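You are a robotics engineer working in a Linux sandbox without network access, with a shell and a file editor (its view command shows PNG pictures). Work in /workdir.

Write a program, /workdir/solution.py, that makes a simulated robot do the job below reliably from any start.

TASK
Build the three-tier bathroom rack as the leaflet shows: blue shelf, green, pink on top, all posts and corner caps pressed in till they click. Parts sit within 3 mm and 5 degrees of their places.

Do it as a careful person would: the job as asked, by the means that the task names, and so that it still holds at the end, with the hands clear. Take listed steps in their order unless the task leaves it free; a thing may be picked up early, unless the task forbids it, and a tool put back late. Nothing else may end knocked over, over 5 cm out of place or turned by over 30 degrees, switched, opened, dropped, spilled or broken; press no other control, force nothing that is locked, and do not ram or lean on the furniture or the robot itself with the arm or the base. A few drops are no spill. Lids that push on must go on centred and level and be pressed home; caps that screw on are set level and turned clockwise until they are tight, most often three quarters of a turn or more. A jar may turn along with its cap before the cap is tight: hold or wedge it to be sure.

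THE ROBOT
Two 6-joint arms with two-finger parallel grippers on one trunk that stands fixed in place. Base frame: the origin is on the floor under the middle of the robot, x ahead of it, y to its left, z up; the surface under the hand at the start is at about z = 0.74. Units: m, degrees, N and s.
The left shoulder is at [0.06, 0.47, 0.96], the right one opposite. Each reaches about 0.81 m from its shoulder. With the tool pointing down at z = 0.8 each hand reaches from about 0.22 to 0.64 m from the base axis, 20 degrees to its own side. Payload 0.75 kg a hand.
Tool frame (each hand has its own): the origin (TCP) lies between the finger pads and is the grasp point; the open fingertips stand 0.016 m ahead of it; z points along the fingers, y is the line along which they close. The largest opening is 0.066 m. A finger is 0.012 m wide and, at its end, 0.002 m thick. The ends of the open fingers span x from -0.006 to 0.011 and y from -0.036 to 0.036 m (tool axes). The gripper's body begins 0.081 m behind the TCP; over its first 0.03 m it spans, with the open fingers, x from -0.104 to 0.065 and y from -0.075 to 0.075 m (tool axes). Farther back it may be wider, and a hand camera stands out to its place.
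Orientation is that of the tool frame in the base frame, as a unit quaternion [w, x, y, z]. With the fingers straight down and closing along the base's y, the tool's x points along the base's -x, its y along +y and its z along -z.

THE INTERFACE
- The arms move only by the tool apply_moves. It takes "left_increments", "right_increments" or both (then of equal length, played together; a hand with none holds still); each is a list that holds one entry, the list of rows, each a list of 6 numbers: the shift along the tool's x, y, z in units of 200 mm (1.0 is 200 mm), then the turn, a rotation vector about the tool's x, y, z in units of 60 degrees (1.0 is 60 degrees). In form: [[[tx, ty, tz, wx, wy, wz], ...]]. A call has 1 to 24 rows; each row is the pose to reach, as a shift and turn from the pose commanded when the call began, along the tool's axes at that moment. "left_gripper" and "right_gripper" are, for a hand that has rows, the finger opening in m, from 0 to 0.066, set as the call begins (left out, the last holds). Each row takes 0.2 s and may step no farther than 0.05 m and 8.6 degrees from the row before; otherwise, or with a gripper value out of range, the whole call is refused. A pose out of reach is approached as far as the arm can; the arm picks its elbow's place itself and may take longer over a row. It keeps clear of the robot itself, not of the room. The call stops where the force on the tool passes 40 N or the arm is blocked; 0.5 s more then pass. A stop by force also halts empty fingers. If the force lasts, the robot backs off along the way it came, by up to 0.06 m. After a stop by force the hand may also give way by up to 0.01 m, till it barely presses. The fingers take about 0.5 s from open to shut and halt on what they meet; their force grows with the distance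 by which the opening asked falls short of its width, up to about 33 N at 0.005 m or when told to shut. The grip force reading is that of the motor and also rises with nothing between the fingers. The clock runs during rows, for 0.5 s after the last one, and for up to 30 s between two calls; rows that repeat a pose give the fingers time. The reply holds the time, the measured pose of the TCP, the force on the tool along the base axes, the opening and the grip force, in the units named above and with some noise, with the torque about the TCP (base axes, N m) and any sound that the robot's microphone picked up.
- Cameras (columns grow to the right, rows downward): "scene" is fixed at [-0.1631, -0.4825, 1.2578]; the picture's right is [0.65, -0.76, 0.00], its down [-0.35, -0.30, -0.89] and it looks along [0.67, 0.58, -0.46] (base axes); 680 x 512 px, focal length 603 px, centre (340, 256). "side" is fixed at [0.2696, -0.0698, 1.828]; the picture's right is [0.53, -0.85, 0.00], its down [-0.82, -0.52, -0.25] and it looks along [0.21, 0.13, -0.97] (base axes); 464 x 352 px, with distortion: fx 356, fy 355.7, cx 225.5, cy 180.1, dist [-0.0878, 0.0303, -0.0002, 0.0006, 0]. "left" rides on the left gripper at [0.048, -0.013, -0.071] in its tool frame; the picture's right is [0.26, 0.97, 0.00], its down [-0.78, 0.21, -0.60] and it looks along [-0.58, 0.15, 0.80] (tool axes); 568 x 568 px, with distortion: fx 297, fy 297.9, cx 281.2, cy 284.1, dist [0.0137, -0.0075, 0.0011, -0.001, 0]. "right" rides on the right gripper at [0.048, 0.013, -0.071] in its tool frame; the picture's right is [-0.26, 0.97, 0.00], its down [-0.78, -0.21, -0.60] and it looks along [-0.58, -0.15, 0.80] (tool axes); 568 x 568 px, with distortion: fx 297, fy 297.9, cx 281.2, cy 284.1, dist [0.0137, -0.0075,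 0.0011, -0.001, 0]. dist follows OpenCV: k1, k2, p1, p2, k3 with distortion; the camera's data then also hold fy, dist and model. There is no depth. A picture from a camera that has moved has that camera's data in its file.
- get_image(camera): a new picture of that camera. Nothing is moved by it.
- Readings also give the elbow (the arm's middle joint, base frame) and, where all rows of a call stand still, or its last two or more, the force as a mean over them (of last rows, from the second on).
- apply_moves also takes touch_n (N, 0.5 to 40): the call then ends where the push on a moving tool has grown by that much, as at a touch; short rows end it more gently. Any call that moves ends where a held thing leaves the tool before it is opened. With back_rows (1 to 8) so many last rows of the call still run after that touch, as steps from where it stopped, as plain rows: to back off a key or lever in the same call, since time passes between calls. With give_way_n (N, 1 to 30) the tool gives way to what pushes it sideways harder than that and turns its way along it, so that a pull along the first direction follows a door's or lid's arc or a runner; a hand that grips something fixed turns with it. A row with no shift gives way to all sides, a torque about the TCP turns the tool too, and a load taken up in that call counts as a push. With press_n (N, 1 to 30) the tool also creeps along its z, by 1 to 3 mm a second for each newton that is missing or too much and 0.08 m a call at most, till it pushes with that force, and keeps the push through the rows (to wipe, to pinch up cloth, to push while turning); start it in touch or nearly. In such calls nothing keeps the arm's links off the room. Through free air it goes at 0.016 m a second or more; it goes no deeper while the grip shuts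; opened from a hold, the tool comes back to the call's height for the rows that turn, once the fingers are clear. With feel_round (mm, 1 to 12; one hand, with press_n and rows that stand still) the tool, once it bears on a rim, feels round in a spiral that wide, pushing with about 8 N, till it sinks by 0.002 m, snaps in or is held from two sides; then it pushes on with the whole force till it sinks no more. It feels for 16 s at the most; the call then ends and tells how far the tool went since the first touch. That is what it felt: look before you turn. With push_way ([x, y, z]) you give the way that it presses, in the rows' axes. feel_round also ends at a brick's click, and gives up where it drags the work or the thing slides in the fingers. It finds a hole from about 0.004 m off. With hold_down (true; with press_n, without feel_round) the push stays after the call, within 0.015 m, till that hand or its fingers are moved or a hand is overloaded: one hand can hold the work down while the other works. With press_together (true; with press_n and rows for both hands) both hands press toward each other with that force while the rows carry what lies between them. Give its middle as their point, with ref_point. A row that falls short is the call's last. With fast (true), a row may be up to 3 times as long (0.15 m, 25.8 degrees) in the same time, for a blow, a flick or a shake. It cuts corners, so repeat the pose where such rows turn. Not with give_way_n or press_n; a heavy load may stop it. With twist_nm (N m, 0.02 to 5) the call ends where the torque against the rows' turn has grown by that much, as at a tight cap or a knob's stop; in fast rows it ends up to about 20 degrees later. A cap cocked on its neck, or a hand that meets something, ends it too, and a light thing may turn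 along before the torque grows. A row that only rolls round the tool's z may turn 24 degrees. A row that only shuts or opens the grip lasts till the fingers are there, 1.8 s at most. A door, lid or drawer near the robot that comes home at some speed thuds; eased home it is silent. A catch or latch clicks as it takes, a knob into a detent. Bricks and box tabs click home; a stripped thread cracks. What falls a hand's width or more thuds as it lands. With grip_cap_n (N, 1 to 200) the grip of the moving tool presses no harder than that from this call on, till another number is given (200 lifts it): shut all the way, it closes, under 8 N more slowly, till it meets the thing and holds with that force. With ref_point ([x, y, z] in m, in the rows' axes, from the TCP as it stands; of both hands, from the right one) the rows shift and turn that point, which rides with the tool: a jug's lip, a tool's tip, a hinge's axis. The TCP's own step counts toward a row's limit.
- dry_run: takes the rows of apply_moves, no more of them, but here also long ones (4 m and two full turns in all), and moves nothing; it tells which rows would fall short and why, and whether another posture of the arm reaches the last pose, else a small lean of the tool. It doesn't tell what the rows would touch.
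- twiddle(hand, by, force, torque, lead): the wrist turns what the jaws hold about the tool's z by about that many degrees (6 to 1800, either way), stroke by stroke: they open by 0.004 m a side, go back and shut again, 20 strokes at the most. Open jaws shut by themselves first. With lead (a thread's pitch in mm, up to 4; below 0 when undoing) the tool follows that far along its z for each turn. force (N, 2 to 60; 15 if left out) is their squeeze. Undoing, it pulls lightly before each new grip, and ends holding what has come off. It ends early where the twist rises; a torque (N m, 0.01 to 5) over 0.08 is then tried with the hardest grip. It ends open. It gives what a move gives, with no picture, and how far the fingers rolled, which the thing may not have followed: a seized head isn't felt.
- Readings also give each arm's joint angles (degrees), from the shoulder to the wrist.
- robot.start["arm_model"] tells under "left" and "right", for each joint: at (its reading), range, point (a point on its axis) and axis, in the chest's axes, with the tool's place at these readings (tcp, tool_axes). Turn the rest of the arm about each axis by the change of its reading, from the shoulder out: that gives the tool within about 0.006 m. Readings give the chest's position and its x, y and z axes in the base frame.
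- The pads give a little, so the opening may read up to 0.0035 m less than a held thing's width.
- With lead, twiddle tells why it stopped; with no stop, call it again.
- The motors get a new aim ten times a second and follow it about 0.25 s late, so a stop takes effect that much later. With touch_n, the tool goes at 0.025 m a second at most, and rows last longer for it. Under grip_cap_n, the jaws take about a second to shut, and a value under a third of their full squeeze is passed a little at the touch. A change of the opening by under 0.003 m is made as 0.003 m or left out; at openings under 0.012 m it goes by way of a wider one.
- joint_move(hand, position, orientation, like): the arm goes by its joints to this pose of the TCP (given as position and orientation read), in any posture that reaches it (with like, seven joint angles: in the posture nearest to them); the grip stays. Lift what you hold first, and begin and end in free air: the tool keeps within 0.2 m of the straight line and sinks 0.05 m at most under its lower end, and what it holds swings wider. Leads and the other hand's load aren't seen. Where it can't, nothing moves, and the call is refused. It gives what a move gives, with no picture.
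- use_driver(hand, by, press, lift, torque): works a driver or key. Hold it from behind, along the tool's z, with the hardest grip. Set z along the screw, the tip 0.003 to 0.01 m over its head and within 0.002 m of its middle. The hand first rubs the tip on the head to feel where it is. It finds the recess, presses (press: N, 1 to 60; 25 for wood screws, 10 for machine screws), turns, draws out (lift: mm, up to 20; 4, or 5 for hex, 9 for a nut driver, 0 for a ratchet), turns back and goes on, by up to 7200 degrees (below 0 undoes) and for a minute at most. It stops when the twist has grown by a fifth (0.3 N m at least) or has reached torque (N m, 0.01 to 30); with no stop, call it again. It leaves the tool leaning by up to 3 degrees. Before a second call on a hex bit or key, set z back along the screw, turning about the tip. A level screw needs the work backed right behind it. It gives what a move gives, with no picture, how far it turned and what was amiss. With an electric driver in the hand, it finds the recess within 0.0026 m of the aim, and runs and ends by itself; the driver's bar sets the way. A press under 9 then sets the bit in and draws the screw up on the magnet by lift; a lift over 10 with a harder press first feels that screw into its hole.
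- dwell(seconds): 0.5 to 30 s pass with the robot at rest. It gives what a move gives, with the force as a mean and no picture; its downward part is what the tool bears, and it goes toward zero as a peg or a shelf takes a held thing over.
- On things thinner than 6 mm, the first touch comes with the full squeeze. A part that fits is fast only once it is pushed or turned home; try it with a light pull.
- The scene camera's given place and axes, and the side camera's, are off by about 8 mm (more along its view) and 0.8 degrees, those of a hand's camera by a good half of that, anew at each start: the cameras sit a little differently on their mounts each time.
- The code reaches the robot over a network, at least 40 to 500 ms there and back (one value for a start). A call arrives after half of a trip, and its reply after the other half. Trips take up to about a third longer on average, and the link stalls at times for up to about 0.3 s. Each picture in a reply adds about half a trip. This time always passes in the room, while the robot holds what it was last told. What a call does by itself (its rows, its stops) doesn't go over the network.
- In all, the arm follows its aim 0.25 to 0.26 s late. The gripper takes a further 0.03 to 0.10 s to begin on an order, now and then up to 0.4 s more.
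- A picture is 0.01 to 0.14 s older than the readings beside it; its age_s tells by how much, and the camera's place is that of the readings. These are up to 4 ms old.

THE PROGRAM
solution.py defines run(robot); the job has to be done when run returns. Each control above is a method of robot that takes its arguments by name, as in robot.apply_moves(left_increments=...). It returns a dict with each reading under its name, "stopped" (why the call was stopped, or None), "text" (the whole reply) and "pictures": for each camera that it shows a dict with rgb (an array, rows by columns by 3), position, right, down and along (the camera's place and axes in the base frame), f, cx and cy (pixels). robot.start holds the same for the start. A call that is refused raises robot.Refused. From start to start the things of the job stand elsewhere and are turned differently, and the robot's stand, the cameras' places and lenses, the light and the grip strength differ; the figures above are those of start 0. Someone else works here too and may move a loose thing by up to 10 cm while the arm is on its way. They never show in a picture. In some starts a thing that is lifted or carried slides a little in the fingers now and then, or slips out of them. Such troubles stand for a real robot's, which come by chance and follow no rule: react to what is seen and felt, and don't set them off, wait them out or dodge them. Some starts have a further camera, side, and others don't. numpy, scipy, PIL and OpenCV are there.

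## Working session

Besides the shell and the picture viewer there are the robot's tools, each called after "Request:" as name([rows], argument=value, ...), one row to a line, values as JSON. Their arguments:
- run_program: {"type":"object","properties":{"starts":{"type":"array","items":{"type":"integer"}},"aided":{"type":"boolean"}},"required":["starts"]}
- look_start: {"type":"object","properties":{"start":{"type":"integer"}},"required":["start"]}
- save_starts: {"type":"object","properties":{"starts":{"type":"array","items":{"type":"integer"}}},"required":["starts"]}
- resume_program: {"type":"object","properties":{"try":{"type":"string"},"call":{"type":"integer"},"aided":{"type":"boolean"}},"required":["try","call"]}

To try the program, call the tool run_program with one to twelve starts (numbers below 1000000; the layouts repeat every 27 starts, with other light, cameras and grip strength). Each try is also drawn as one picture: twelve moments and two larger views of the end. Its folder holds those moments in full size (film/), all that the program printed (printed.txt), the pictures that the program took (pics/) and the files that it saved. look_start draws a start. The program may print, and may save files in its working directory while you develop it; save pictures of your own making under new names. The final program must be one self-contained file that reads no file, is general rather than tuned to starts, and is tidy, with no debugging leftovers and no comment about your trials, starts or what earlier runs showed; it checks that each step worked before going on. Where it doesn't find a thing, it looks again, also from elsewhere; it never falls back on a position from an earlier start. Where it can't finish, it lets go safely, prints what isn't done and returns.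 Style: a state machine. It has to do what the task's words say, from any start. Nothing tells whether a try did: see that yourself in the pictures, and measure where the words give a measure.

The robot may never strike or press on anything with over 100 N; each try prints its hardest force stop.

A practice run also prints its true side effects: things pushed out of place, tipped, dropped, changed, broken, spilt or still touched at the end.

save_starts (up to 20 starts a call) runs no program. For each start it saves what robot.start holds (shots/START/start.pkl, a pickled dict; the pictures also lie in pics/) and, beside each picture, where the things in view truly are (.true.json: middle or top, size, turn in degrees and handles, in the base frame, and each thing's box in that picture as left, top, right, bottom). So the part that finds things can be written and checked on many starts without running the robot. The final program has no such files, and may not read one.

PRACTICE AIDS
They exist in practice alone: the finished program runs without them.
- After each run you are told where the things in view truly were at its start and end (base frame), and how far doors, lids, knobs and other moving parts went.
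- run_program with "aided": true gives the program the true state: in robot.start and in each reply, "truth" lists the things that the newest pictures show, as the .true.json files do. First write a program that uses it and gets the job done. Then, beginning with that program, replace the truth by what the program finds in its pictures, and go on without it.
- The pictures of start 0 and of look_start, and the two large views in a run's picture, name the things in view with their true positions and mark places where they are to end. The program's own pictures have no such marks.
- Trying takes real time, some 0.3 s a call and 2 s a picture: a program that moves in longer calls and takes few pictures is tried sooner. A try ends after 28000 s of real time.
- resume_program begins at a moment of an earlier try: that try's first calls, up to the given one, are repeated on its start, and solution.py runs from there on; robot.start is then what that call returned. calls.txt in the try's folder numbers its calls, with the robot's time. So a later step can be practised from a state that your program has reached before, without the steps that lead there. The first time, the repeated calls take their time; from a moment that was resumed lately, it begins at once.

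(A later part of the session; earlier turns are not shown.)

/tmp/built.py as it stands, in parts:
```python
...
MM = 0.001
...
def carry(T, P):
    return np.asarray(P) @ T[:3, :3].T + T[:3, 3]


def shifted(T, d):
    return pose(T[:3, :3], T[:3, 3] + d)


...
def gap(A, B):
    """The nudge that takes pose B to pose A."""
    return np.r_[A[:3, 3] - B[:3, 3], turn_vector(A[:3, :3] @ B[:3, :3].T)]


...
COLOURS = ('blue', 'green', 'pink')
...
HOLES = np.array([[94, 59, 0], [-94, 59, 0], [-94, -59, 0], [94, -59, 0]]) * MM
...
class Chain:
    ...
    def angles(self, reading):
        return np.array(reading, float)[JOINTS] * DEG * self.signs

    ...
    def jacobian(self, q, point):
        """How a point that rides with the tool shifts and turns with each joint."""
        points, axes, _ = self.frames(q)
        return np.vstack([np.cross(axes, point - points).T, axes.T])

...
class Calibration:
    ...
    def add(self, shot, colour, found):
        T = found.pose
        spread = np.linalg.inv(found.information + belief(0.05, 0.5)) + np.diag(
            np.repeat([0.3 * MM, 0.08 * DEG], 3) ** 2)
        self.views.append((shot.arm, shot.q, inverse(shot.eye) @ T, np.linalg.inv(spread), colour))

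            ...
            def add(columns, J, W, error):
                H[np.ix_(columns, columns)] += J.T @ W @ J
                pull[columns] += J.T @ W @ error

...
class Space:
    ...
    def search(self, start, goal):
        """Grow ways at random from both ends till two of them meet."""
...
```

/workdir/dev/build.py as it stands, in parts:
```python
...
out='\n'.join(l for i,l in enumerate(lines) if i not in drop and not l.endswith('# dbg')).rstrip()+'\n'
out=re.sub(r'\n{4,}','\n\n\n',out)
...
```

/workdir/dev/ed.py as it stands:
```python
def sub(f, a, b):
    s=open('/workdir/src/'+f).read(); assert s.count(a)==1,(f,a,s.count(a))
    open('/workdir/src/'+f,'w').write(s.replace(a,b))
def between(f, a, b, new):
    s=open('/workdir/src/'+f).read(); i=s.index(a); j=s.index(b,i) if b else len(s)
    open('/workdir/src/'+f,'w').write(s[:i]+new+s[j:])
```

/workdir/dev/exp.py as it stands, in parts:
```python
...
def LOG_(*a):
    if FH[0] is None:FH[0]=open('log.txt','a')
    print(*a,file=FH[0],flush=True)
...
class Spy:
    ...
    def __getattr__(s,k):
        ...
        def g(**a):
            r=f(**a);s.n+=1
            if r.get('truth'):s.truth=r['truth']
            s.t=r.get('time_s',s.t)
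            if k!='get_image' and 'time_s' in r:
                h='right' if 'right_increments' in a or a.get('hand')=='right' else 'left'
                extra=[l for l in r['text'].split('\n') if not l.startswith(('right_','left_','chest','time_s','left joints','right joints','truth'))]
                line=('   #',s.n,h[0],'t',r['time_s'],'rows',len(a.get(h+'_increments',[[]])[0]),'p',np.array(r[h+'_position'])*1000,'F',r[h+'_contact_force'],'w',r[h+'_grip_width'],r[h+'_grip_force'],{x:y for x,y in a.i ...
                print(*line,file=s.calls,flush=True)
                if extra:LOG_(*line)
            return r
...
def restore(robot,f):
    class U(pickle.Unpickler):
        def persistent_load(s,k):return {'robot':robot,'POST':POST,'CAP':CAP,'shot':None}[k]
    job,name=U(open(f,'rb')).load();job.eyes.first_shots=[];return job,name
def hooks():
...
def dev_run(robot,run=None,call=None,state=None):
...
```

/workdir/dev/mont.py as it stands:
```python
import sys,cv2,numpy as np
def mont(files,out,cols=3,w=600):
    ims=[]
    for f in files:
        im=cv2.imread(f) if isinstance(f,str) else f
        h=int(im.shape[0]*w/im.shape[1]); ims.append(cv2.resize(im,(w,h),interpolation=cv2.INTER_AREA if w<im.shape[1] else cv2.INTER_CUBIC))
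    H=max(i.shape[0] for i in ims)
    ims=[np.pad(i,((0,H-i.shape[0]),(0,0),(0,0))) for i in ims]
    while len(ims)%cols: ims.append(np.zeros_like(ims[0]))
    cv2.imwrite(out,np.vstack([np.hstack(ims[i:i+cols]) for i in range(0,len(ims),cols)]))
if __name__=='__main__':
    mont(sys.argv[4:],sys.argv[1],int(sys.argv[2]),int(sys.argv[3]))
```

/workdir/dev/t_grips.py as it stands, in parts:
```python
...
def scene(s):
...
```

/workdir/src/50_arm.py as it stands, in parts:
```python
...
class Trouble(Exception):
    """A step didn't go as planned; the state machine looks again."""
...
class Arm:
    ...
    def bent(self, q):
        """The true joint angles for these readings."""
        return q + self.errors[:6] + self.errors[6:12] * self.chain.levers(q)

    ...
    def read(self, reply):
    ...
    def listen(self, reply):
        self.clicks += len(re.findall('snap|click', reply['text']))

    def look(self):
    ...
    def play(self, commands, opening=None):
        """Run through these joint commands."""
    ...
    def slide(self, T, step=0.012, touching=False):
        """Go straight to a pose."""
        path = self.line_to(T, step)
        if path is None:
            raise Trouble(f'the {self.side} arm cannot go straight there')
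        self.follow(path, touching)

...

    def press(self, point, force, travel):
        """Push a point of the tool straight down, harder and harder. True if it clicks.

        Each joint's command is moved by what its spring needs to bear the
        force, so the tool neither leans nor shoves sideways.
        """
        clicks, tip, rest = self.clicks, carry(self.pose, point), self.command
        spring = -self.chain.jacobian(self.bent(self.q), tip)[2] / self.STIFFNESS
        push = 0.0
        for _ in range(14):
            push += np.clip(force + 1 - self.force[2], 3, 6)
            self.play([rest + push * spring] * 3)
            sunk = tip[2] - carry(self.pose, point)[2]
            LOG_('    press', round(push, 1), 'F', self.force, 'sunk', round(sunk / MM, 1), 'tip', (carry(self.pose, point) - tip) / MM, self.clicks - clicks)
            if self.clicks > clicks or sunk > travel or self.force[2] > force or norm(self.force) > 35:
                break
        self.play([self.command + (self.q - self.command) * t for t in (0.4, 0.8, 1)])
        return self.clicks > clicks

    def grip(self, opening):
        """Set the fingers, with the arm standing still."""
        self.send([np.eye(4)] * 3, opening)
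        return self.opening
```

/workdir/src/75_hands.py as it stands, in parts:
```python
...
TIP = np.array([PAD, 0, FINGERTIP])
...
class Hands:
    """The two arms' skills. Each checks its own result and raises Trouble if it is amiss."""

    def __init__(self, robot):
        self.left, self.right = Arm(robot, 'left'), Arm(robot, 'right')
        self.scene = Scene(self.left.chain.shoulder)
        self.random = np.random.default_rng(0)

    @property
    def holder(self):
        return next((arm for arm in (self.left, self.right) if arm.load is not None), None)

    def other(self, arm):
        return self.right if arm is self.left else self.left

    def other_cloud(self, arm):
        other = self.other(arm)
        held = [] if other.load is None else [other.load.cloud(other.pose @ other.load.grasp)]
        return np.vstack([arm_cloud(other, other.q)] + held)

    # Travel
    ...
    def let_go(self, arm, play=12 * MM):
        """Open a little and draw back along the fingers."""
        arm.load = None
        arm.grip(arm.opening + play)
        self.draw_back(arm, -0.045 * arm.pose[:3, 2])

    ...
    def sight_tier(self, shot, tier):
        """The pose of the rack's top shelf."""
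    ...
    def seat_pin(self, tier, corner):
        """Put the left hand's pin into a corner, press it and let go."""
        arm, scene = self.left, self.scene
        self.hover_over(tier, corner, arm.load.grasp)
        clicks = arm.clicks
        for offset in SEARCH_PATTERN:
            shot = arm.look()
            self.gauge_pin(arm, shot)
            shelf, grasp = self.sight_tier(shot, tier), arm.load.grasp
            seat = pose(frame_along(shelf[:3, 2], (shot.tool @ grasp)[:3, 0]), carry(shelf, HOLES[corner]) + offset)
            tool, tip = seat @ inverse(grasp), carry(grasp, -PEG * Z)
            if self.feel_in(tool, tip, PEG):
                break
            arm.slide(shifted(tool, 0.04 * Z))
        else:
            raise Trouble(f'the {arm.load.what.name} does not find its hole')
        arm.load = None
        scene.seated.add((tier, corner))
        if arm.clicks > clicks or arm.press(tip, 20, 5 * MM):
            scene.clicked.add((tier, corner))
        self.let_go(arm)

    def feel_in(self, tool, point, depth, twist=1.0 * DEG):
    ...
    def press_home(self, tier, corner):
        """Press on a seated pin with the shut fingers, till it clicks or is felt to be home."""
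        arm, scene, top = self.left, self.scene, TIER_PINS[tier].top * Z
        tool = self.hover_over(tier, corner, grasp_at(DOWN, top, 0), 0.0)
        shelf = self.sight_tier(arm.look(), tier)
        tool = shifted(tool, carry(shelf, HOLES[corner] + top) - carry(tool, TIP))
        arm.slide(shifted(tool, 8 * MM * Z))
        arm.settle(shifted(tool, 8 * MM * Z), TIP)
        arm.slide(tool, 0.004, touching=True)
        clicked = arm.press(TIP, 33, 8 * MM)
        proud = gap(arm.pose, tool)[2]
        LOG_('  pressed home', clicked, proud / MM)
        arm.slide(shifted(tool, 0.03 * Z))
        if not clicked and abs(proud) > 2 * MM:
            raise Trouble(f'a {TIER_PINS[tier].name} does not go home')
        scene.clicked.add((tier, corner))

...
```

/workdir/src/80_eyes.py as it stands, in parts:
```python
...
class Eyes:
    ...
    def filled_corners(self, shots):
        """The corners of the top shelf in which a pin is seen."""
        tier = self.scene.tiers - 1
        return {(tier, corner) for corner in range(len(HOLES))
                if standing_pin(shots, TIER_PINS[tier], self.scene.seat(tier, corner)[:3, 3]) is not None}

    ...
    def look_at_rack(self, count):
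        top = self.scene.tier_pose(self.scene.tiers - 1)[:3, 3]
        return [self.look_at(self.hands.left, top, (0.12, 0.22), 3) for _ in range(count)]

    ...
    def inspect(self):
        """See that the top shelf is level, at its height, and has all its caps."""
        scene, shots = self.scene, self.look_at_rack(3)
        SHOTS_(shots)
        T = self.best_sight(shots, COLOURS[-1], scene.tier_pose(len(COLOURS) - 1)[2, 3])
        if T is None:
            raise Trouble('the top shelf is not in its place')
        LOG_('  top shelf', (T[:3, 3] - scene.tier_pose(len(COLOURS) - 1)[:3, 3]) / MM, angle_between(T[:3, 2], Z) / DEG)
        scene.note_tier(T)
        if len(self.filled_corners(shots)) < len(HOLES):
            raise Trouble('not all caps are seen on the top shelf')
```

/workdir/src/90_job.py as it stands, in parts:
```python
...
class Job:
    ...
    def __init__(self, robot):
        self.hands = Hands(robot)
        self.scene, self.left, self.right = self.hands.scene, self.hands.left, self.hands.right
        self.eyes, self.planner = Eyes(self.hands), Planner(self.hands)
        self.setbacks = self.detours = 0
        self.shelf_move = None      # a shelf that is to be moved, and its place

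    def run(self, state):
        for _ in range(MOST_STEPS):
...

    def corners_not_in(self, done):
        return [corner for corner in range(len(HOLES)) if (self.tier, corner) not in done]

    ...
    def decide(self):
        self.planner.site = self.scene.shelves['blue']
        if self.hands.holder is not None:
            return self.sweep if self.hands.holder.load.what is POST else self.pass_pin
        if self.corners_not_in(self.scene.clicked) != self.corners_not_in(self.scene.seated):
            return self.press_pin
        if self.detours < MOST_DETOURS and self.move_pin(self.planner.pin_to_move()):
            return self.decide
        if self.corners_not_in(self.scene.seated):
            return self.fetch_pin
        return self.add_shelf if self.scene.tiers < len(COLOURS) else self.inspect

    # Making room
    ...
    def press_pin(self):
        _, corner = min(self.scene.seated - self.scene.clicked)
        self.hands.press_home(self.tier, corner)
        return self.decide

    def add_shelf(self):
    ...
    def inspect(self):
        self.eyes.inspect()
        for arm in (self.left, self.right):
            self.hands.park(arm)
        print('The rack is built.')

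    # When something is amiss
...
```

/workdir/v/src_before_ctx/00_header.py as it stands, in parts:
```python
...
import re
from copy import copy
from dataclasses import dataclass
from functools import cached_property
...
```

```bash
cd /workdir/runs/032_start110; grep -A12 '^  shots 7[89]' log.txt | grep 'lying\|pick' | head; cd /workdir/dev; python - <<'E'
from ed import *
sub('50_arm.py','''        self.clicks += len(re.findall('snap|click', reply['text']))
''','''        """Count the pins that snap in, less those that pop out."""
        words = re.findall('[a-z]+', reply['text'])
        self.clicks += words.count('snap') + words.count('click') - words.count('pop')
''')
between('50_arm.py','    def press(self, point, force, travel):','    def grip(self, opening):','''    def press(self, point, force, travel):
        """Push a point of the tool straight down, harder and harder, till it clicks. Gives its lowest height.

        Each joint's command is moved by what its spring needs to bear the
        force, so the tool neither leans nor shoves sideways.
        """
        clicks, tip, rest = self.clicks, carry(self.pose, point), self.command
        spring = -self.chain.jacobian(self.bent(self.q), tip)[2] / self.STIFFNESS
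        push, lowest = 0.0, tip[2]
        with suppress(Trouble):     # the robot's force limit may end the push
            while push < 2 * force and self.force[2] < force and tip[2] - lowest < travel and self.clicks <= clicks:
                push += np.clip(force + 1 - self.force[2], 3, 6)
                self.play([rest + push * spring] * 3)
                lowest = min(lowest, carry(self.pose, point)[2])
                LOG_('    press', round(push, 1), 'F', self.force, 'tip', (carry(self.pose, point) - tip) / MM, self.clicks - clicks)
            self.play([rest + share * push * spring for share in (0.6, 0.25, 0)])
            LOG_('    eased', 'F', self.force, 'tip', (carry(self.pose, point) - tip) / MM, self.clicks - clicks)
        return lowest

''')
sub('00_header.py','from copy import copy\n','from contextlib import suppress\nfrom copy import copy\n')
sub('75_hands.py','''        if arm.clicks > clicks or arm.press(tip, 20, 5 * MM):
            scene.clicked.add((tier, corner))
        self.let_go(arm)
''','''        if arm.clicks <= clicks:
            arm.press(tip, 20, 5 * MM)
        self.let_go(arm)
        if arm.clicks > clicks:
            scene.clicked.add((tier, corner))
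''')
sub('75_hands.py','''        clicked = arm.press(TIP, 33, 8 * MM)
        proud = gap(arm.pose, tool)[2]
        LOG_('  pressed home', clicked, proud / MM)
        arm.slide(shifted(tool, 0.03 * Z))
        if not clicked and abs(proud) > 2 * MM:
''','''        proud = arm.press(TIP, 35, 8 * MM) - carry(tool, TIP)[2]
        LOG_('  pressed home', arm.clicks - clicks, proud / MM)
        arm.slide(shifted(tool, 0.03 * Z))
        if arm.clicks <= clicks and abs(proud) > 2.5 * MM:
''')
sub('75_hands.py','''        shelf = self.sight_tier(arm.look(), tier)
        tool = shifted(''','''        shelf, clicks = self.sight_tier(arm.look(), tier), arm.clicks
        tool = shifted(''')
sub('90_job.py','''        return self.add_shelf if self.scene.tiers < len(COLOURS) else self.inspect
''','''        return self.check_tier
''')
sub('90_job.py','''        _, corner = min(self.scene.seated - self.scene.clicked)
        self.hands.press_home(self.tier, corner)
        return self.decide
''','''        if self.all_clicks_heard:
            self.scene.clicked |= self.scene.seated
        else:
            self.hands.press_home(*min(self.scene.seated - self.scene.clicked))
        return self.decide

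    def check_tier(self):
        """If a click is missing, press the tier's pins once more, and with them those below."""
        if not self.all_clicks_heard and self.tier not in self.pressed_again:
            self.pressed_again.add(self.tier)
            self.scene.clicked -= {(self.tier, corner) for corner in range(len(HOLES))}
            return self.decide
        return self.add_shelf if self.scene.tiers < len(COLOURS) else self.inspect
''')
sub('90_job.py','''    def corners_not_in(self, done):''','''    @property
    def all_clicks_heard(self):
        return self.left.clicks + self.right.clicks >= len(self.scene.seated)

    def corners_not_in(self, done):''')
sub('90_job.py','''        self.shelf_move = None      # a shelf that is to be moved, and its place
''','''        self.shelf_move = None      # a shelf that is to be moved, and its place
        self.pressed_again = set()  # tiers
''')
sub('90_job.py','''        print('The rack is built.')
''','''        print('The rack is built.' if self.all_clicks_heard else 'The rack stands, but not every click was heard.')
''')
sub('80_eyes.py','''        if len(self.filled_corners(shots)) < len(HOLES):
            raise Trouble('not all caps are seen on the top shelf')
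''','''        while len(self.filled_corners(shots)) < len(HOLES):
            if len(shots) > 8:
                raise Trouble('not all caps are seen on the top shelf')
            shots += self.look_at_rack(2)
''')
sub('exp.py','','') if 0 else None
s=open('exp.py').read()
s=s.replace("'right joints','truth'))]","'right joints','truth','stops so far'))]")
open('exp.py','w').write(s)
E
python build.py; cat ../src/85_plans.py
```

```text
unused local reach hull_marks
unused local reach measure
2552 lines
# ---------------------------------------------------------------- planning

EASY, FAIR = 3.2, 4.4       # grips that cost more than this are avoided, and more than that not tried
RACK_REACH = 0.52           # how far from its shoulder the left hand can press a cap into the top shelf


def flat_gap(T, half, cloud):
    """How far a cloud keeps off a rectangle, seen from above."""
    P = carry(inverse(T), cloud[:, :3])[:, :2]
    return (np.linalg.norm(np.maximum(np.abs(P) - half, 0), axis=1) - cloud[:, 3]).min(initial=1)


def pin_gap(place, pin):
    return flat_gap(place, SHELF_HALF, pin_cloud(pin.kind, pin.pose))


def rack_cloud(site, tiers=len(COLOURS)):
    """The rack with so many shelves, and the pins in them."""
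    shelves = [shifted(site, tier * TIER * Z) for tier in range(tiers)]
    return np.vstack([shelf_cloud(T) for T in shelves] + [
        pin_cloud(kind, T @ pose(None, hole)) for kind, T in zip(TIER_PINS, shelves) for hole in HOLES])


def reach(arm, points):
    """How far out from the shoulder these points lie."""
    return np.linalg.norm((points - arm.chain.shoulder)[..., :2], axis=-1)


class Planner:
    """Chooses where to build, which part to take next, and how to get at awkward caps."""

    def __init__(self, hands):
        self.hands, self.scene = hands, hands.scene
        self.left, self.right = hands.left, hands.right
        self.random = hands.random
        self.site = None

    # The place for the rack

    def in_the_way(self, place):
        return [pin for pin in self.scene.pins if pin_gap(place, pin) < 0.02]

    def places(self, colour, farthest, others):
        """Places on the table to which a shelf can be moved, the roomiest and nearest first.

        No corner is farther from the left shoulder than given; loose pins may have to be cleared away.
        """
        scene, here, options = self.scene, self.scene.shelves[colour], []
        clouds = (np.vstack(scene.fixtures()), 0.02), (np.vstack(others), 0.008)
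        for x, y, yaw in product(np.arange(scene.front + 0.085, 0.66, 0.015), np.arange(-0.1, scene.wall - 0.08, 0.015),
                                 np.arange(18) * np.pi / 18):
            place = flat_pose(x, y, here[2, 3], yaw)
            corners = carry(place, HOLES)
            radii = reach(self.left, corners)
            spare = np.array([farthest - radii.max(), radii.min() - 0.2, corners[:, 0].min() - scene.front - 0.022])
            if spare.min() < 0:
                continue
            rooms = np.array([flat_gap(place, SHELF_HALF, cloud) - least for cloud, least in clouds])
            if rooms.min() > 0:
                crowd = sum(np.exp(min(0.025 - pin_gap(place, pin), 0) / 0.03) for pin in scene.pins)
                options.append((np.exp(-spare / 0.02).sum() + 2 * np.exp(-rooms / 0.02).sum() + 1.5 * crowd
                                + 2 * norm(place[:3, 3] - here[:3, 3]), place))
        for _, place in sorted(options, key=lambda option: option[0])[:120:2]:
            blocking = self.in_the_way(place)
            beside = scene.obstacles(colour, *blocking)
            if self.hands.shelf_grip(here, place, beside, scene.fixtures() + others) is not None and all(
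                    self.best_way(pin, self.any_ways(pin))[0] < FAIR for pin in blocking):
                LOG_('   place', colour, place[:2, 3], heading(place[:3, 0]) / DEG, len(blocking))
                yield place

    def can_build(self, site, shelves):
        """Whether the left hand reaches every corner there, and can bring the other shelves from these poses."""
        hands, fixtures = self.hands, self.scene.fixtures()
        for (tier, kind), hole in product(enumerate(TIER_PINS), HOLES):
            if hands.pose_over(shifted(site, tier * TIER * Z), hole, READY_GRIPS[kind][0].grasp, fixtures) is None:
                return False
        for tier, colour in enumerate(COLOURS):
            if tier and colour in shelves:
                later = [shelf_cloud(T) for other, T in shelves.items() if COLOURS.index(other) > tier]
                here, place = fixtures + later + [rack_cloud(site, tier)], shifted(site, tier * TIER * Z)
                if hands.shelf_grip(shelves[colour], place, here, fixtures) is None:
                    return False
        return True

    def find_site(self, shelves):
        others = [shelf_cloud(T) for T in shelves.values()]
        return next((site for site in self.places('blue', RACK_REACH, others) if self.can_build(site, shelves)), None)

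    def choose_site(self):
        """Settle where the rack is to stand. Gives the shelf to move next and its place, or None."""
        here, shelves = self.scene.shelves['blue'], {colour: self.scene.shelves[colour] for colour in COLOURS[1:]}
        self.site = here
        if self.can_build(here, shelves):
            return None
        self.site = self.find_site(shelves)
        if self.site is not None:
            return 'blue', self.site
        for colour in shelves:
            staying = {other: T for other, T in shelves.items() if other != colour}
            self.site = self.find_site(staying)
            if self.site is not None:
                site = shelf_cloud(self.site) + [0, 0, 0, 0.01]
                for place in self.places(colour, 0.7, [site] + [shelf_cloud(T) for T in (here, *staying.values())]):
                    if self.can_build(self.site, {**staying, colour: place}):
                        return colour, place
        self.site = here
        raise Trouble('there is no place to build the rack')

    # Getting hold of pins

    def direct_ways(self, pin):
        """The arms and grips from which a pin can be passed on and fitted, with a cost for each."""
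        if pin.kind is CAP:
            return [(self.right, PEG_GRIPS, 0), (self.left, HEAD_GRIPS, 0.5)]
        if pin.upright:
            return [(self.right, STAND_GRIPS, 0), (self.left, READY_GRIPS[POST], -0.5), (self.left, STAND_GRIPS, 1.5)]
        return [(self.right, LYING_POST_GRIPS, 0), (self.left, LYING_POST_GRIPS, 0.5)]

    def any_ways(self, pin):
        if pin.kind is POST:
            return self.direct_ways(pin)
        return [(arm, ROUGH_GRIPS, 0) for arm in (self.right, self.left)]

    def best_way(self, pin, ways, obstacles=None):
        """Cost, pin, arm and grips of the best of these ways."""
        obstacles = self.scene.obstacles(pin) if obstacles is None else obstacles
        return min(((best_grip(arm, obstacles, pin.pose, grips)[0] + extra, pin, arm, grips)
                    for arm, grips, extra in ways), key=lambda way: way[0])

    def cost_at_the_end(self, pin, ways):
        """What taking a cap will cost once the whole rack stands."""
        return self.best_way(pin, ways, self.scene.fixtures() + [rack_cloud(self.site)])[0]

    def next_pin(self, kind, ways):
        """The pin of this kind that is easiest to take, with the arm and grips; or None."""
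        options = [self.best_way(pin, ways(pin)) for pin in self.scene.loose(kind)]
        cost, *way = min(options, key=lambda way: way[0], default=(np.inf,))
        return way if cost < np.inf else None

    def pin_to_move(self, blocking=()):
        """A pin that is in the rack's way or will be hard to get at, and can be moved now; or None."""
        for pin in [*blocking, *self.scene.loose(CAP)]:
            if pin in blocking or self.cost_at_the_end(pin, self.direct_ways(pin)) > EASY:
                cost, *way = self.best_way(pin, self.any_ways(pin))
                if cost < FAIR:
                    return way
        return None

    def resting_place(self, arm, *reserved):
        """A free place for the held pin, from which it can best be taken again."""
        scene, load = self.scene, arm.load
        around = scene.obstacles() + [shelf_cloud(T) for T in (self.site, *reserved)]
        cloud, space, options = np.vstack(around), Space(arm, scene.obstacles(), arm.opening + 0.012), []
        rest = pose(aimed(0, 60 * DEG * (load.what is POST))) @ load.grasp if load.rest is None else load.rest
        for _ in range(6000):
            x, y, yaw = self.random.uniform((scene.front + 0.045, scene.border + 0.08, 0), (0.68, scene.wall, 360))
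            pin = Pin(load.what, pose(about_z(yaw * DEG) @ rest[:3, :3], (x, y, 0)))
            pin.pose[2, 3] = TABLE - np.vstack(pin.pieces)[:, 2].min()
            tool = pin.pose @ inverse(load.grasp)
            way = [arm.solve(T) for T in (tool, shifted(tool, 0.03 * Z), backed(tool, 0.045))]
            if any(q is None for q in way):
                continue
            room = flat_gap(pose(None, pin.middle), 0, cloud) - (pin.kind.top + PEG) / 2
            if room > 0.015 and min(space.clearance(q, 0.02) for q in way) > 0:
                far = min(reach(self.right, pin.middle), reach(self.left, pin.middle) + 0.06)
                options.append((strain(arm, way[0]) + 2 * np.exp(-room / 0.025) + np.exp((far - 0.62) / 0.04), pin))
        options = [(cost + min(self.cost_at_the_end(pin, self.direct_ways(pin)), 6), pin)
                   for cost, pin in sorted(options, key=lambda option: option[0])[:16]]
        if not options:
            raise Trouble(f'there is no place to put the {load.what.name} down')
        LOG_('   rest', [(round(c, 1), p.pose[:2, 3]) for c, p in sorted(options, key=lambda option: option[0])[:2]])
        return min(options, key=lambda option: option[0])[1].pose

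    # Caps that lie too far out

    def stranded_caps(self):
        """The caps that no hand can take, now or later."""
        return [cap for cap in self.scene.loose(CAP) if self.farness(cap.middle) > 0.64
                and self.best_way(cap, self.any_ways(cap))[0] > FAIR
                and self.cost_at_the_end(cap, self.direct_ways(cap)[:1] + self.any_ways(cap)) > FAIR]

    def farness(self, point):
        """How hard a point is to reach; the growing rack gets into the left arm's way."""
        return min(reach(self.right, point), reach(self.left, point) + 0.02 * self.scene.tiers)

    def stroke(self, cap, arm, load, *without):
        """The tool's first and last pose for sweeping a cap nearer with the side of a held post; or None."""
        obstacles, options = self.scene.obstacles(cap, *without), []
        cloud, space = np.vstack(obstacles), Space(arm, obstacles, 2 * POST.radius, load)
        for _ in range(5000):
            swerve, dip, spin = self.random.uniform((-60, 8, -35), (60, 24, 35)) * DEG
            azimuth, length = arm.azimuth(cap.middle) + swerve, self.random.uniform(0.04, 0.13)
            along, way = level(azimuth), level(azimuth + self.random.choice((-1, 1)) * np.pi / 2)
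            goal = cap.middle + length * way
            if self.farness(goal) > self.farness(cap.middle) - 0.03:
                continue
            axes = frame_along(np.tan(dip) * Z - along, -Z) @ about_z(spin - heading(load.grasp[2]))
            post = pose(axes, cap.middle + 0.014 * along - 0.034 * way)
            post[2, 3] += TABLE + 2 * MM - np.vstack(Pin(POST, post).pieces)[:, 2].min()
            first = post @ inverse(load.grasp)
            last = shifted(first, (length + 0.016) * way)
            path = [arm.solve(shifted(T, lift * Z)) for T in (first, last) for lift in (0, 0.04)]
            if any(q is None for q in path) or np.ptp(path, axis=0).max() > 50 * DEG:
                continue
            rooms = [flat_gap(pose(None, point), 0, cloud) for point in beads(cap.middle, goal, 0.02)[1:]]
            if min(rooms) > 0.018 and min(space.clearance(q, 0.02) for q in path + [np.mean(path[::2], 0)]) > 4 * MM:
                cost = 30 * max(self.farness(goal), 0.63) + 2 * np.exp(-rooms[-1] / 0.03) + 3 * dip
                options.append((cost + strain(arm, path[0]), first, last))
        LOG_('   strokes', arm.side, len(options), cap.middle, [(round(c, 1), gap(b, a)[:2]) for c, a, b in sorted(options, key=lambda option: option[0])[:1]])
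        return min(options, key=lambda option: option[0])[1:] if options else None

    def broom(self):
        """A post with which a stranded cap can be swept nearer, with the arm and grips; or None."""
        for cap, arm in product(self.stranded_caps(), (self.right, self.left)):
            way = self.next_pin(POST, lambda post: [(arm, BROOM_GRIPS if post.upright else LYING_POST_GRIPS, 0)])
            if way is not None:
                post, _, grips = way
                _, grip = best_grip(arm, self.scene.obstacles(post), post.pose, grips)
                if self.stroke(cap, arm, Load(POST, grip.grasp), post) is not None:
                    return way
        return None
```

```bash
cd /workdir/runs/032_start110; sed -n '/a cap is not where/,$p' log.txt | grep -v '^   #\|standing' | cut -c1-170 | head -14; cd /workdir/dev; python stats.py 032; python mont.py /tmp/m.png 2 700 ../runs/032_start110/d072_pick.jpg ../runs/032_start110/d065_take.jpg ../runs/032_start103/d0[12]0*.jpg
```

```text
!! fetch_pin: a cap is not where it was
== recover #754 t 1548 tiers 3 seated 11 clicked 11 loose 1
== survey #754 t 1548 tiers 3 seated 11 clicked 11 loose 1
  shots 797 18
    stand score 0.88523644
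    lying cap [ 0.63 -0.32  0.75] 0.86 0.92 3
== choose_site #797 t 1650 tiers 3 seated 11 clicked 11 loose 1
== decide #797 t 1650 tiers 3 seated 11 clicked 11 loose 1
== fetch_pin #797 t 1650 tiers 3 seated 11 clicked 11 loose 1
  [73 #799] pick r cap share 0.89 hits 87 moved(tool) [-0.21 -0.44 -0.32] [ 0.25 -0.59  1.22] in tool [-13.24   0.37  62.54]
  shut on cap 10.7 of 12.0 [-1.26 -0.2  -0.63]
== decide #805 t 1666 tiers 3 seated 11 clicked 11 loose 0
== pass_pin #805 t 1666 tiers 3 seated 11 clicked 11 loose 0
  handover [ 52.36  39.65  54.49  55.64  19.54 -75.19] [0.45 0.14 1.08] [-29.56   7.29  82.13 -23.73  64.51 -96.17]
032_start103 minshare takep0.73#13 tierb0.72#15 heldg0.65#31 tierg0.71#53 heldp0.74#57 gaugec0.7#66 tierp0.71#67 | rim [] first<=2.3 | press 13 21! 22 20 18 21! 26 20! 17 16 21! 22 16 28! 17 ['True 1.2602', 'True 0.0555', 'True 1.1112', 'True 0.4185'] | shelves [1.7, 0.8] Fmax 33
032_start110 minshare takep0.59#31 tierb0.72#8 heldg0.68#28 tierg0.7#49 pickc0.0#72 gaugec0.72#57 tierp0.7#69 | rim [] first<=1.8 | press 13 21! 21 21 21 17 13 22! 27 16 26! 16 22! 19! 33! 34! 24! 19 ['True 1.7917', 'True 0.9383', 'False 3.995', 'False 0.947', 'True 1.6579'] | shelves [3.3, 0.4] Fmax 36
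032_start125 minshare heldg0.55#31 heldb0.72#6 takep0.62#10 tierg0.73#50 heldp0.64#59 tierp0.7#76 | rim [] first<=1.9 | press 17 21 23 20 21! 26 23 24 17 14 21! 17 ['True 0.4551'] | shelves [1.6, 0.9] Fmax 26
032_start30 minshare heldb0.64#4 takep0.61#19 tierb0.71#16 heldg0.6#35 tierg0.69#47 heldp0.69#60 gaugec0.69#71 tierp0.72#72 | rim ['seat_pin#266:6.2mm/17N'] first<=1.3 | press 15 20 18 14 19 22! 26 21! 22 22 18 24 20 ['True 1.6570'] | shelves [2.5, 0.9] Fmax 26
```

View /tmp/m.png

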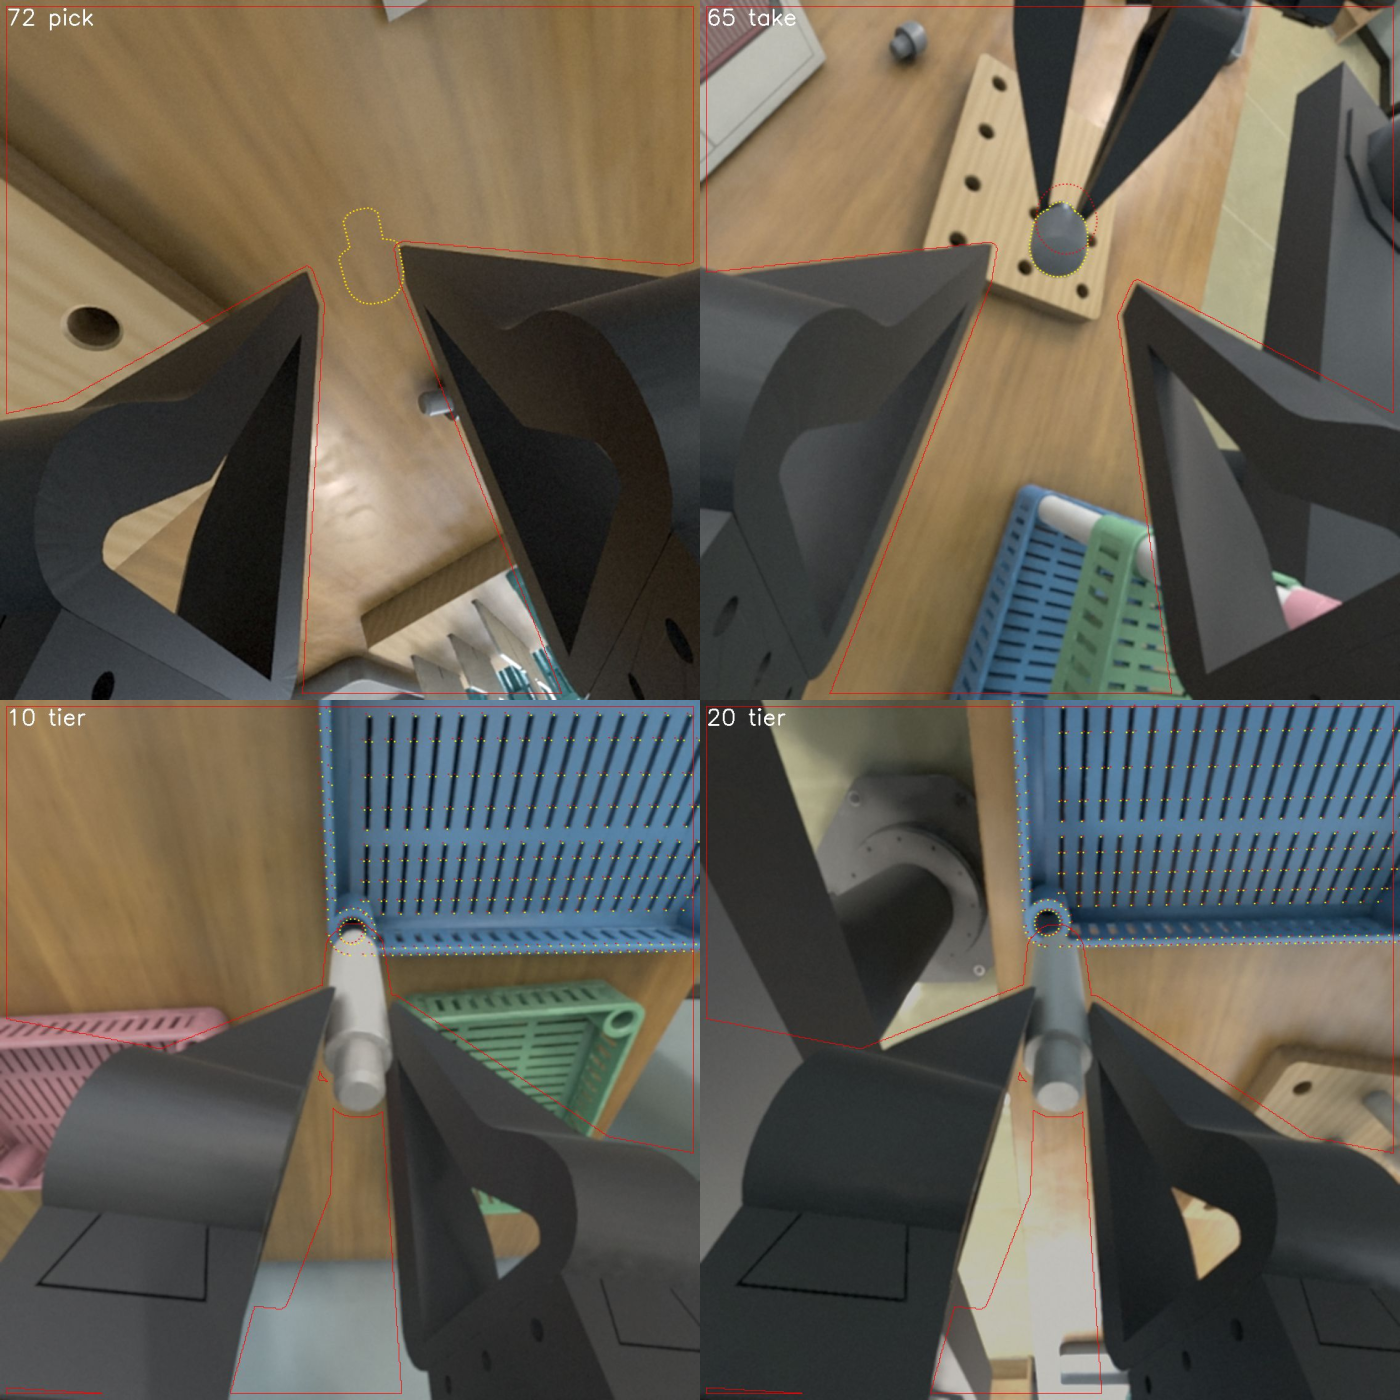

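```bash
cd /workdir/dev; cat >> exp.py <<'E'
def dev_resume(robot,*options,patch=None):
    """options: (run,call[,state]); takes the checkpoint whose arms stand as the robot's do"""
    def off(o):
        job,_=restore(None,f'/workdir/runs/{o[0]}/ck_{o[1]}.pkl')
        return sum(np.abs(a.q-a.chain.angles(robot.start[a.side+'_joint angles'])).sum() for a in(job.left,job.right))
    o=min(options,key=off);print('resuming',o,round(off(o),3))
    if patch:patch(o)
    dev_run(robot,*o)
E
sed -i "s/job.eyes.first_shots=\[\];return job,name/job.eyes.first_shots=[];job.__dict__.setdefault('pressed_again',set());return job,name/" exp.py
cat > ../solution.py <<'E'
import sys;sys.path.insert(0,'/workdir/dev')
from exp import *
def run(robot): dev_resume(robot,('032_start30',640),('032_start110',607))
E
ls ../runs/032_start30/ck_640.pkl ../runs/032_start110/ck_607.pkl; sed -n '638,642p' ../runs/032_start30/calls.txt
```

```text
../runs/032_start110/ck_607.pkl
../runs/032_start30/ck_640.pkl
638 1231.6 s apply_moves
639 1233.0 s apply_moves
640 1235.0 s apply_moves
641 1240.4 s apply_moves
642 1240.5 s get_image
```

Request:
resume_program(try="032_start30", call=640, aided=true)

```text
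start 30: the program ran to its end; ended at 1416 s after 100 calls; force stops 0; side effects: none; picture: runs/033_start30/film.png
truly, at the start (base frame, m): blue shelf middle [0.496, 0.214, 0.761], turned 146.0 degrees; green shelf middle [0.378, 0.482, 0.757], turned 98.0 degrees; pink shelf middle [0.658, 0.532, 0.757], turned 44.0 degrees; rack post middle [0.547, -0.009, 0.795], turned 91.0 degrees; rack post middle [0.548, -0.061, 0.795], turned 91.0 degrees; rack post middle [0.549, -0.113, 0.795], turned 91.0 degrees; rack post middle [0.55, -0.165, 0.795], turned 91.0 degrees; rack post middle [0.489, -0.01, 0.795], turned 91.0 degrees; rack post middle [0.49, -0.062, 0.795], turned 91.0 degrees; rack post middle [0.491, -0.114, 0.795], turned 91.0 degrees; rack post middle [0.492, -0.166, 0.795], turned 91.0 degrees; corner cap middle [0.393, -0.167, 0.751], turned -49.0 degrees; corner cap middle [0.577, -0.206, 0.751], turned 72.0 degrees; corner cap middle [0.308, -0.023, 0.751], turned 81.0 degrees; corner cap middle [0.449, -0.211, 0.751], turned -32.0 degrees; post stand middle [0.491, -0.088, 0.751], turned -89.0 degrees
truly, at the end (base frame, m): blue shelf middle [0.393, 0.249, 0.761], turned -170.0 degrees; green shelf middle [0.393, 0.249, 0.865], turned 10.0 degrees; pink shelf middle [0.393, 0.249, 0.965], turned 10.0 degrees; rack post middle [0.31, 0.175, 0.915], turned -127.0 degrees; rack post middle [0.29, 0.292, 0.915], turned 130.0 degrees; rack post middle [0.496, 0.207, 0.815], turned -37.0 degrees; rack post middle [0.31, 0.175, 0.815], turned -173.0 degrees; rack post middle [0.476, 0.323, 0.915], turned 68.0 degrees; rack post middle [0.495, 0.207, 0.915], turned 140.0 degrees; rack post middle [0.291, 0.292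, 0.815], turned 128.0 degrees; rack post middle [0.476, 0.323, 0.815], turned 24.0 degrees; corner cap middle [0.291, 0.291, 0.984], turned -78.0 degrees; corner cap middle [0.476, 0.323, 0.984], turned -86.0 degrees; corner cap middle [0.31, 0.175, 0.984], turned 70.0 degrees; corner cap middle [0.496, 0.207, 0.984], turned -138.0 degrees; short divider middle [0.485, -0.545, 0.783], turned -90.0 degrees
resuming ('032_start30', 640) 0.007
[740 1416s] The rack is built.
[740 1416s] end: setbacks 0 detours 2 cpu 8 MB 133
```

Request:
resume_program(try="032_start110", call=607, aided=true)

```text
start 110: the program ran to its end; ended at 1570 s after 143 calls; force stops 0; side effects: none; picture: runs/034_start110/film.png
truly, at the start (base frame, m): blue shelf middle [0.473, 0.133, 0.761], turned 34.0 degrees; green shelf middle [0.371, 0.416, 0.757], turned -87.0 degrees; pink shelf middle [0.609, 0.41, 0.757], turned -155.0 degrees; rack post middle [0.531, -0.086, 0.795], turned 101.0 degrees; rack post middle [0.54, -0.137, 0.795], turned 101.0 degrees; rack post middle [0.55, -0.188, 0.795], turned 101.0 degrees; rack post middle [0.56, -0.239, 0.795], turned 101.0 degrees; rack post middle [0.474, -0.097, 0.795], turned 101.0 degrees; rack post middle [0.483, -0.148, 0.795], turned 101.0 degrees; rack post middle [0.493, -0.199, 0.795], turned 101.0 degrees; rack post middle [0.503, -0.25, 0.795], turned 101.0 degrees; corner cap middle [0.345, -0.175, 0.751], turned -114.0 degrees; corner cap middle [0.337, -0.326, 0.751], turned -87.0 degrees; corner cap middle [0.629, -0.228, 0.751], turned 75.0 degrees; corner cap middle [0.306, -0.124, 0.751], turned 2.0 degrees; post stand middle [0.488, -0.173, 0.751], turned -79.0 degrees
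truly, at the end (base frame, m): blue shelf middle [0.336, 0.167, 0.761], turned 89.0 degrees; green shelf middle [0.336, 0.167, 0.865], turned -91.0 degrees; pink shelf middle [0.336, 0.167, 0.965], turned 89.0 degrees; rack post middle [0.396, 0.26, 0.915], turned 8.0 degrees; rack post middle [0.394, 0.072, 0.915], turned 4.0 degrees; rack post middle [0.278, 0.262, 0.915], turned 170.0 degrees; rack post middle [0.276, 0.074, 0.815], turned 168.0 degrees; rack post middle [0.394, 0.072, 0.815], turned -39.0 degrees; rack post middle [0.276, 0.074, 0.915], turned 35.0 degrees; rack post middle [0.396, 0.26, 0.815], turned 21.0 degrees; rack post middle [0.278, 0.262, 0.815], turned 5.0 degrees; corner cap middle [0.279, 0.261, 0.984], turned -96.0 degrees; corner cap middle [0.394, 0.072, 0.984], turned -126.0 degrees; corner cap middle [0.397, 0.26, 0.984], turned -168.0 degrees; corner cap middle [0.276, 0.073, 0.984], turned 120.0 degrees; short divider middle [0.485, -0.645, 0.783], turned -90.0 degrees
resuming ('032_start110', 607) 0.009
[626 1290s] fetch_pin: a cap is not where it was
[750 1570s] The rack is built.
[750 1570s] end: setbacks 0 detours 0 cpu 21 MB 398
```

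```bash
cd /workdir/runs; for r in 033_start30 034_start110; do echo $r; grep 'press\|eased\|heard\|feel_in 0 ' $r/log.txt | cut -c1-130 | sed 's/w 0.0[0-9]* //' | head -60; done
```

```text
033_start30
  feel_in 0 [ 1.31 -1.41  2.81] [ 5.6 -3.9  6. ]
    press 6.0 F [ 4.1 -3.8  8. ] tip [-0.27  0.11 -0.49] 0
    press 12.0 F [ 4.3 -3.  12.9] tip [-0.43  0.24 -0.57] 0
    press 18.0 F [ 7.2 -5.6 17.5] tip [-1.36  0.79 -0.95] 0
    press 21.5 F [ 5.9 -4.4 20.1] tip [-1.5   0.86 -1.03] 0
    eased F [ 0.1 -0.3  0.8] tip [-1.1   1.11 -0.15] 0
== press_pin #654 t 1257 tiers 3 seated 10 clicked 9 loose 2
   # 660 l t 1263.3 rows 3 p [ 289.8  289.  1018.5] F [-0.1, 0.2, 19.9] 25.7  ['heard: snap']
    press 6.0 F [-0.1  0.2 19.9] tip [-0.55  0.32 -0.74] 1
    eased F [-1.9  2.1  9.8] tip [-0.61  0.31 -0.68] 1
  pressed home 1 1.4959759835013742
  feel_in 0 [-0.39  0.29  1.72] [ 0.  -0.7  4.2]
    press 6.0 F [-0.6 -1.7 12.3] tip [ 0.34 -0.08 -1.32] 0
   # 690 l t 1321.8 rows 3 p [ 309.6  164.7 1002.1] F [1.8, -4.2, 17.2] 33.3  ['heard: snap']
    press 12.0 F [ 1.8 -4.2 17.2] tip [ 0.06  0.14 -2.2 ] 1
    eased F [ 1.1 -2.6  6.7] tip [ 0.17  0.11 -2.09] 1
  feel_in 0 [ 0.13 -0.04  2.56] [14.3 -8.3  5.6]
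    press 6.0 F [ 5.6 -2.5  2.9] tip [-0.14 -0.43 -0.1 ] 0
    press 12.0 F [-2.9  2.   2.6] tip [-1.15  0.47 -0.34] 0
    press 18.0 F [-5.   3.5  5.4] tip [-1.75  0.74 -0.51] 0
    press 24.0 F [ 1.7 -1.6 14.1] tip [-1.78  0.81 -0.81] 0
   # 725 l t 1385.9 rows 3 p [ 495.8  203.5 1001.5] F [-4.4, 4.3, 14.3] 33.0  ['heard: snap']
    press 30.0 F [-4.4  4.3 14.3] tip [-1.81  0.71 -1.99] 1
    eased F [-5.8  3.9 -6.4] tip [-1.7   0.95  1.13] 1
034_start110
  feel_in 0 [-0.21  0.23  2.29] [ 11.7 -13.4   7.2]
    press 6.0 F [ 10.9 -12.7   9.4] tip [ 0.07  0.04 -0.13] 0
    press 12.0 F [ 3.5 -4.8  8.5] tip [ 0.04  0.23 -0.04] 0
    press 18.0 F [ 10.2 -12.1  19. ] tip [-0.02  0.38 -0.53] 0
    press 21.0 F [ 2.1 -2.1 14.2] tip [ 0.23  0.46 -0.47] 0
   # 620 l t 1278.9 rows 3 p [399.4  72.8 998.2] F [3.3, -3.6, 21.1] 27.2  ['heard: snap']
    press 27.0 F [ 3.3 -3.6 21.1] tip [-0.37  0.52 -1.57] 1
    eased F [-8.2  9.9 -7.2] tip [-0.12  0.06  5.51] 1
  feel_in 0 [ 1.81 -0.28  2.21] [ 3.4 -1.4 14.3]
   # 738 l t 1543.2 rows 3 p [400.3 264.1 998.6] F [0.4, 1.5, 15.9] 27.2  ['heard: snap']
    press 6.0 F [ 0.4  1.5 15.9] tip [-0.91  0.55 -0.88] 1
    eased F [-2.7  2.8  8.7] tip [-0.8   0.48 -0.93] 1
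```

```bash
cd /workdir/runs; grep -A1 -B9 '# 62[12] ' 034_start110/moves.txt | cut -c1-150 | head -16; echo; grep -A3 -B7 '# 725 ' 033_start30/moves.txt | cut -c1-150; python - <<'E'
import re,glob
import numpy as np
out=[]
for f in sorted(glob.glob('/workdir/runs/02[789]*/moves.txt')+glob.glob('/workdir/runs/032*/moves.txt')):
    L=open(f).read().split('\n');row=[]
    for i,l in enumerate(L):
        if 'snap' in l:
            p=lambda l:np.array(re.search(r'p \[(.*?)\]',l).group(1).split(),float);F=lambda l:eval(re.search(r'F (\[.*?\])',l).group(1))
            row.append(f"{(p(L[i+1])-p(l))[2]:.1f}/{F(L[i+1])[2]:.0f}")
    print(f.split('/')[-2],*row)
E
```

```text
   # 612 l t 1268.6 rows 2 p [ 398.1   72.4 1011.8] F [11.2, -14.5, 6.5] w 0.0202 26.6  
   # 613 l t 1269.7 rows 2 p [ 400.2   71.2 1014.6] F [7.4, -9.1, 2.6] w 0.0202 27.2  
   # 614 l t 1271.2 rows 4 p [ 399.9   72.  1002.4] F [12.7, -15.0, 5.8] w 0.0202 26.5  
   # 615 l t 1272.5 rows 3 p [399.8  72.2 999.7] F [11.7, -13.4, 7.2] w 0.0202 26.6  
   # 616 l t 1273.7 rows 3 p [399.7  72.3 999.6] F [10.9, -12.7, 9.4] w 0.0202 26.8  
   # 617 l t 1275.0 rows 3 p [399.6  72.6 999.7] F [3.5, -4.8, 8.5] w 0.0202 26.8  
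   # 618 l t 1276.3 rows 3 p [399.6  72.7 999.2] F [10.2, -12.1, 19.0] w 0.0202 26.9  
   # 619 l t 1277.6 rows 3 p [399.8  72.9 999.2] F [2.1, -2.1, 14.2] w 0.0202 26.7  
   # 620 l t 1278.9 rows 3 p [399.4  72.8 998.2] F [3.3, -3.6, 21.1] w 0.0202 27.2  ['heard: snap']
   # 621 l t 1280.2 rows 3 p [ 399.5   72.6 1005.2] F [-8.2, 9.9, -7.2] w 0.0202 26.7  
   # 622 l t 1281.7 rows 3 p [ 399.7   72.7 1005.4] F [-2.2, 2.9, -1.5] w 0.0322 0.0 {'left_gripper': 0.0322} 
   # 623 l t 1283.3 rows 5 p [ 399.7   73.2 1034.7] F [-11.7, 13.3, -7.4] w 0.0322 0.0  

   # 718 l t 1377.1 rows 2 p [ 497.9  202.9 1018.3] F [-0.3, 0.5, -4.6] w 0.0199 33.0  
   # 719 l t 1378.6 rows 4 p [ 498.   202.3 1008.5] F [15.1, -9.7, 4.2] w 0.0199 32.9  
   # 720 l t 1379.8 rows 3 p [ 497.4  202.5 1003.5] F [14.3, -8.3, 5.6] w 0.0199 33.0  
   # 721 l t 1381.0 rows 3 p [ 497.1  202.3 1003.4] F [5.6, -2.5, 2.9] w 0.0199 32.8  
   # 722 l t 1382.3 rows 3 p [ 496.4  203.1 1003.2] F [-2.9, 2.0, 2.6] w 0.0199 32.8  
   # 723 l t 1383.5 rows 3 p [ 495.9  203.5 1003. ] F [-5.0, 3.5, 5.4] w 0.0199 33.4  
   # 724 l t 1384.7 rows 3 p [ 495.8  203.6 1002.6] F [1.7, -1.6, 14.1] w 0.0199 32.5  
   # 725 l t 1385.9 rows 3 p [ 495.8  203.5 1001.5] F [-4.4, 4.3, 14.3] w 0.0199 33.0  ['heard: snap']
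   # 726 l t 1387.1 rows 3 p [ 496.   203.7 1004.6] F [-5.8, 3.9, -6.4] w 0.0199 33.1  
   # 727 l t 1388.5 rows 3 p [ 496.2  203.5 1005.1] F [-2.3, 1.3, -3.0] w 0.0319 0.0 {'left_gripper': 0.0319} 
   # 728 l t 1390.6 rows 7 p [ 494.2  203.4 1052.4] F [-13.1, 9.0, -6.6] w 0.0319 0.1  
027_start24 0.1/-0 0.2/-1 0.1/-2 0.0/-1 0.2/-1 0.1/1 0.1/3 0.1/-2 0.4/3 0.2/-0 0.2/-0 0.3/-0
027_start6 0.5/3 0.4/-2 0.4/-1 0.4/-1 0.5/0 0.3/2 0.9/-4 0.5/4 0.1/2 0.5/1 0.7/0 0.5/6
028_start15 -0.2/2 -0.1/-1 -0.2/-2 -0.2/4 -0.2/0 0.0/-2 0.1/-2 -0.3/3 -0.1/6 0.1/5 0.1/-5 0.0/-3
028_start18 0.0/-1 -0.1/2 -0.1/1 -0.1/3 0.0/4 -0.2/2 0.0/4 0.0/0 0.0/1 -0.1/1 0.0/-1 0.0/-0
028_start21 0.2/1 0.1/0 0.1/-1 0.1/-2 0.0/1 0.2/3 0.2/1 0.3/-1 0.2/2 0.1/5 0.2/-3 0.4/-0
028_start4 0.0/2 0.0/1 -0.1/-3 0.0/0 0.2/1 0.0/4 0.0/-1 0.0/1 0.3/-4 0.0/-0 0.0/0 0.0/0
029_start28 -0.3/2 -0.1/-1 0.0/1 0.0/-4 0.0/0 -0.1/0 -0.1/-0 -0.1/0 -0.1/3 0.0/0 0.0/3 0.0/1
029_start29
029_start30
029_start34
029_start35 0.0/-1 0.1/-0 0.1/-1 -0.3/-3 0.1/4 0.3/-2 -0.6/0 0.0/2 0.1/2 0.0/7 0.2/-2 -0.1/2
029_start36
029_start37 0.0/1 0.0/-1 -0.1/-1 -0.1/2 0.0/1 0.2/-3 0.3/-3 0.4/-2 -0.1/6 0.1/-0 -1.7/4 -0.1/4
029_start44
032_start103 0.0/-1 -0.1/-1 0.1/-2 0.3/-1 0.2/0 0.1/4 0.1/-2 0.1/-1 0.6/-5 0.1/5 0.1/0 0.0/6
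032_start110 0.0/-3 0.1/-1 0.0/0 0.0/-1 0.1/0 0.0/0 1.3/-1 0.5/-3 0.0/-3 0.1/-2 0.1/-2 0.0/2
032_start125 -0.1/-0 -0.1/2 0.1/4 0.0/-3 0.0/-3 -0.1/2 0.0/6 -0.1/4 0.2/-4 -2.9/5 0.1/-0 0.0/-0
032_start30 0.4/2 0.3/4 0.3/-3 1.8/-0 0.5/0 0.5/3 0.1/-0 0.7/-3 0.6/5 0.8/5 0.5/-1 0.5/4
```

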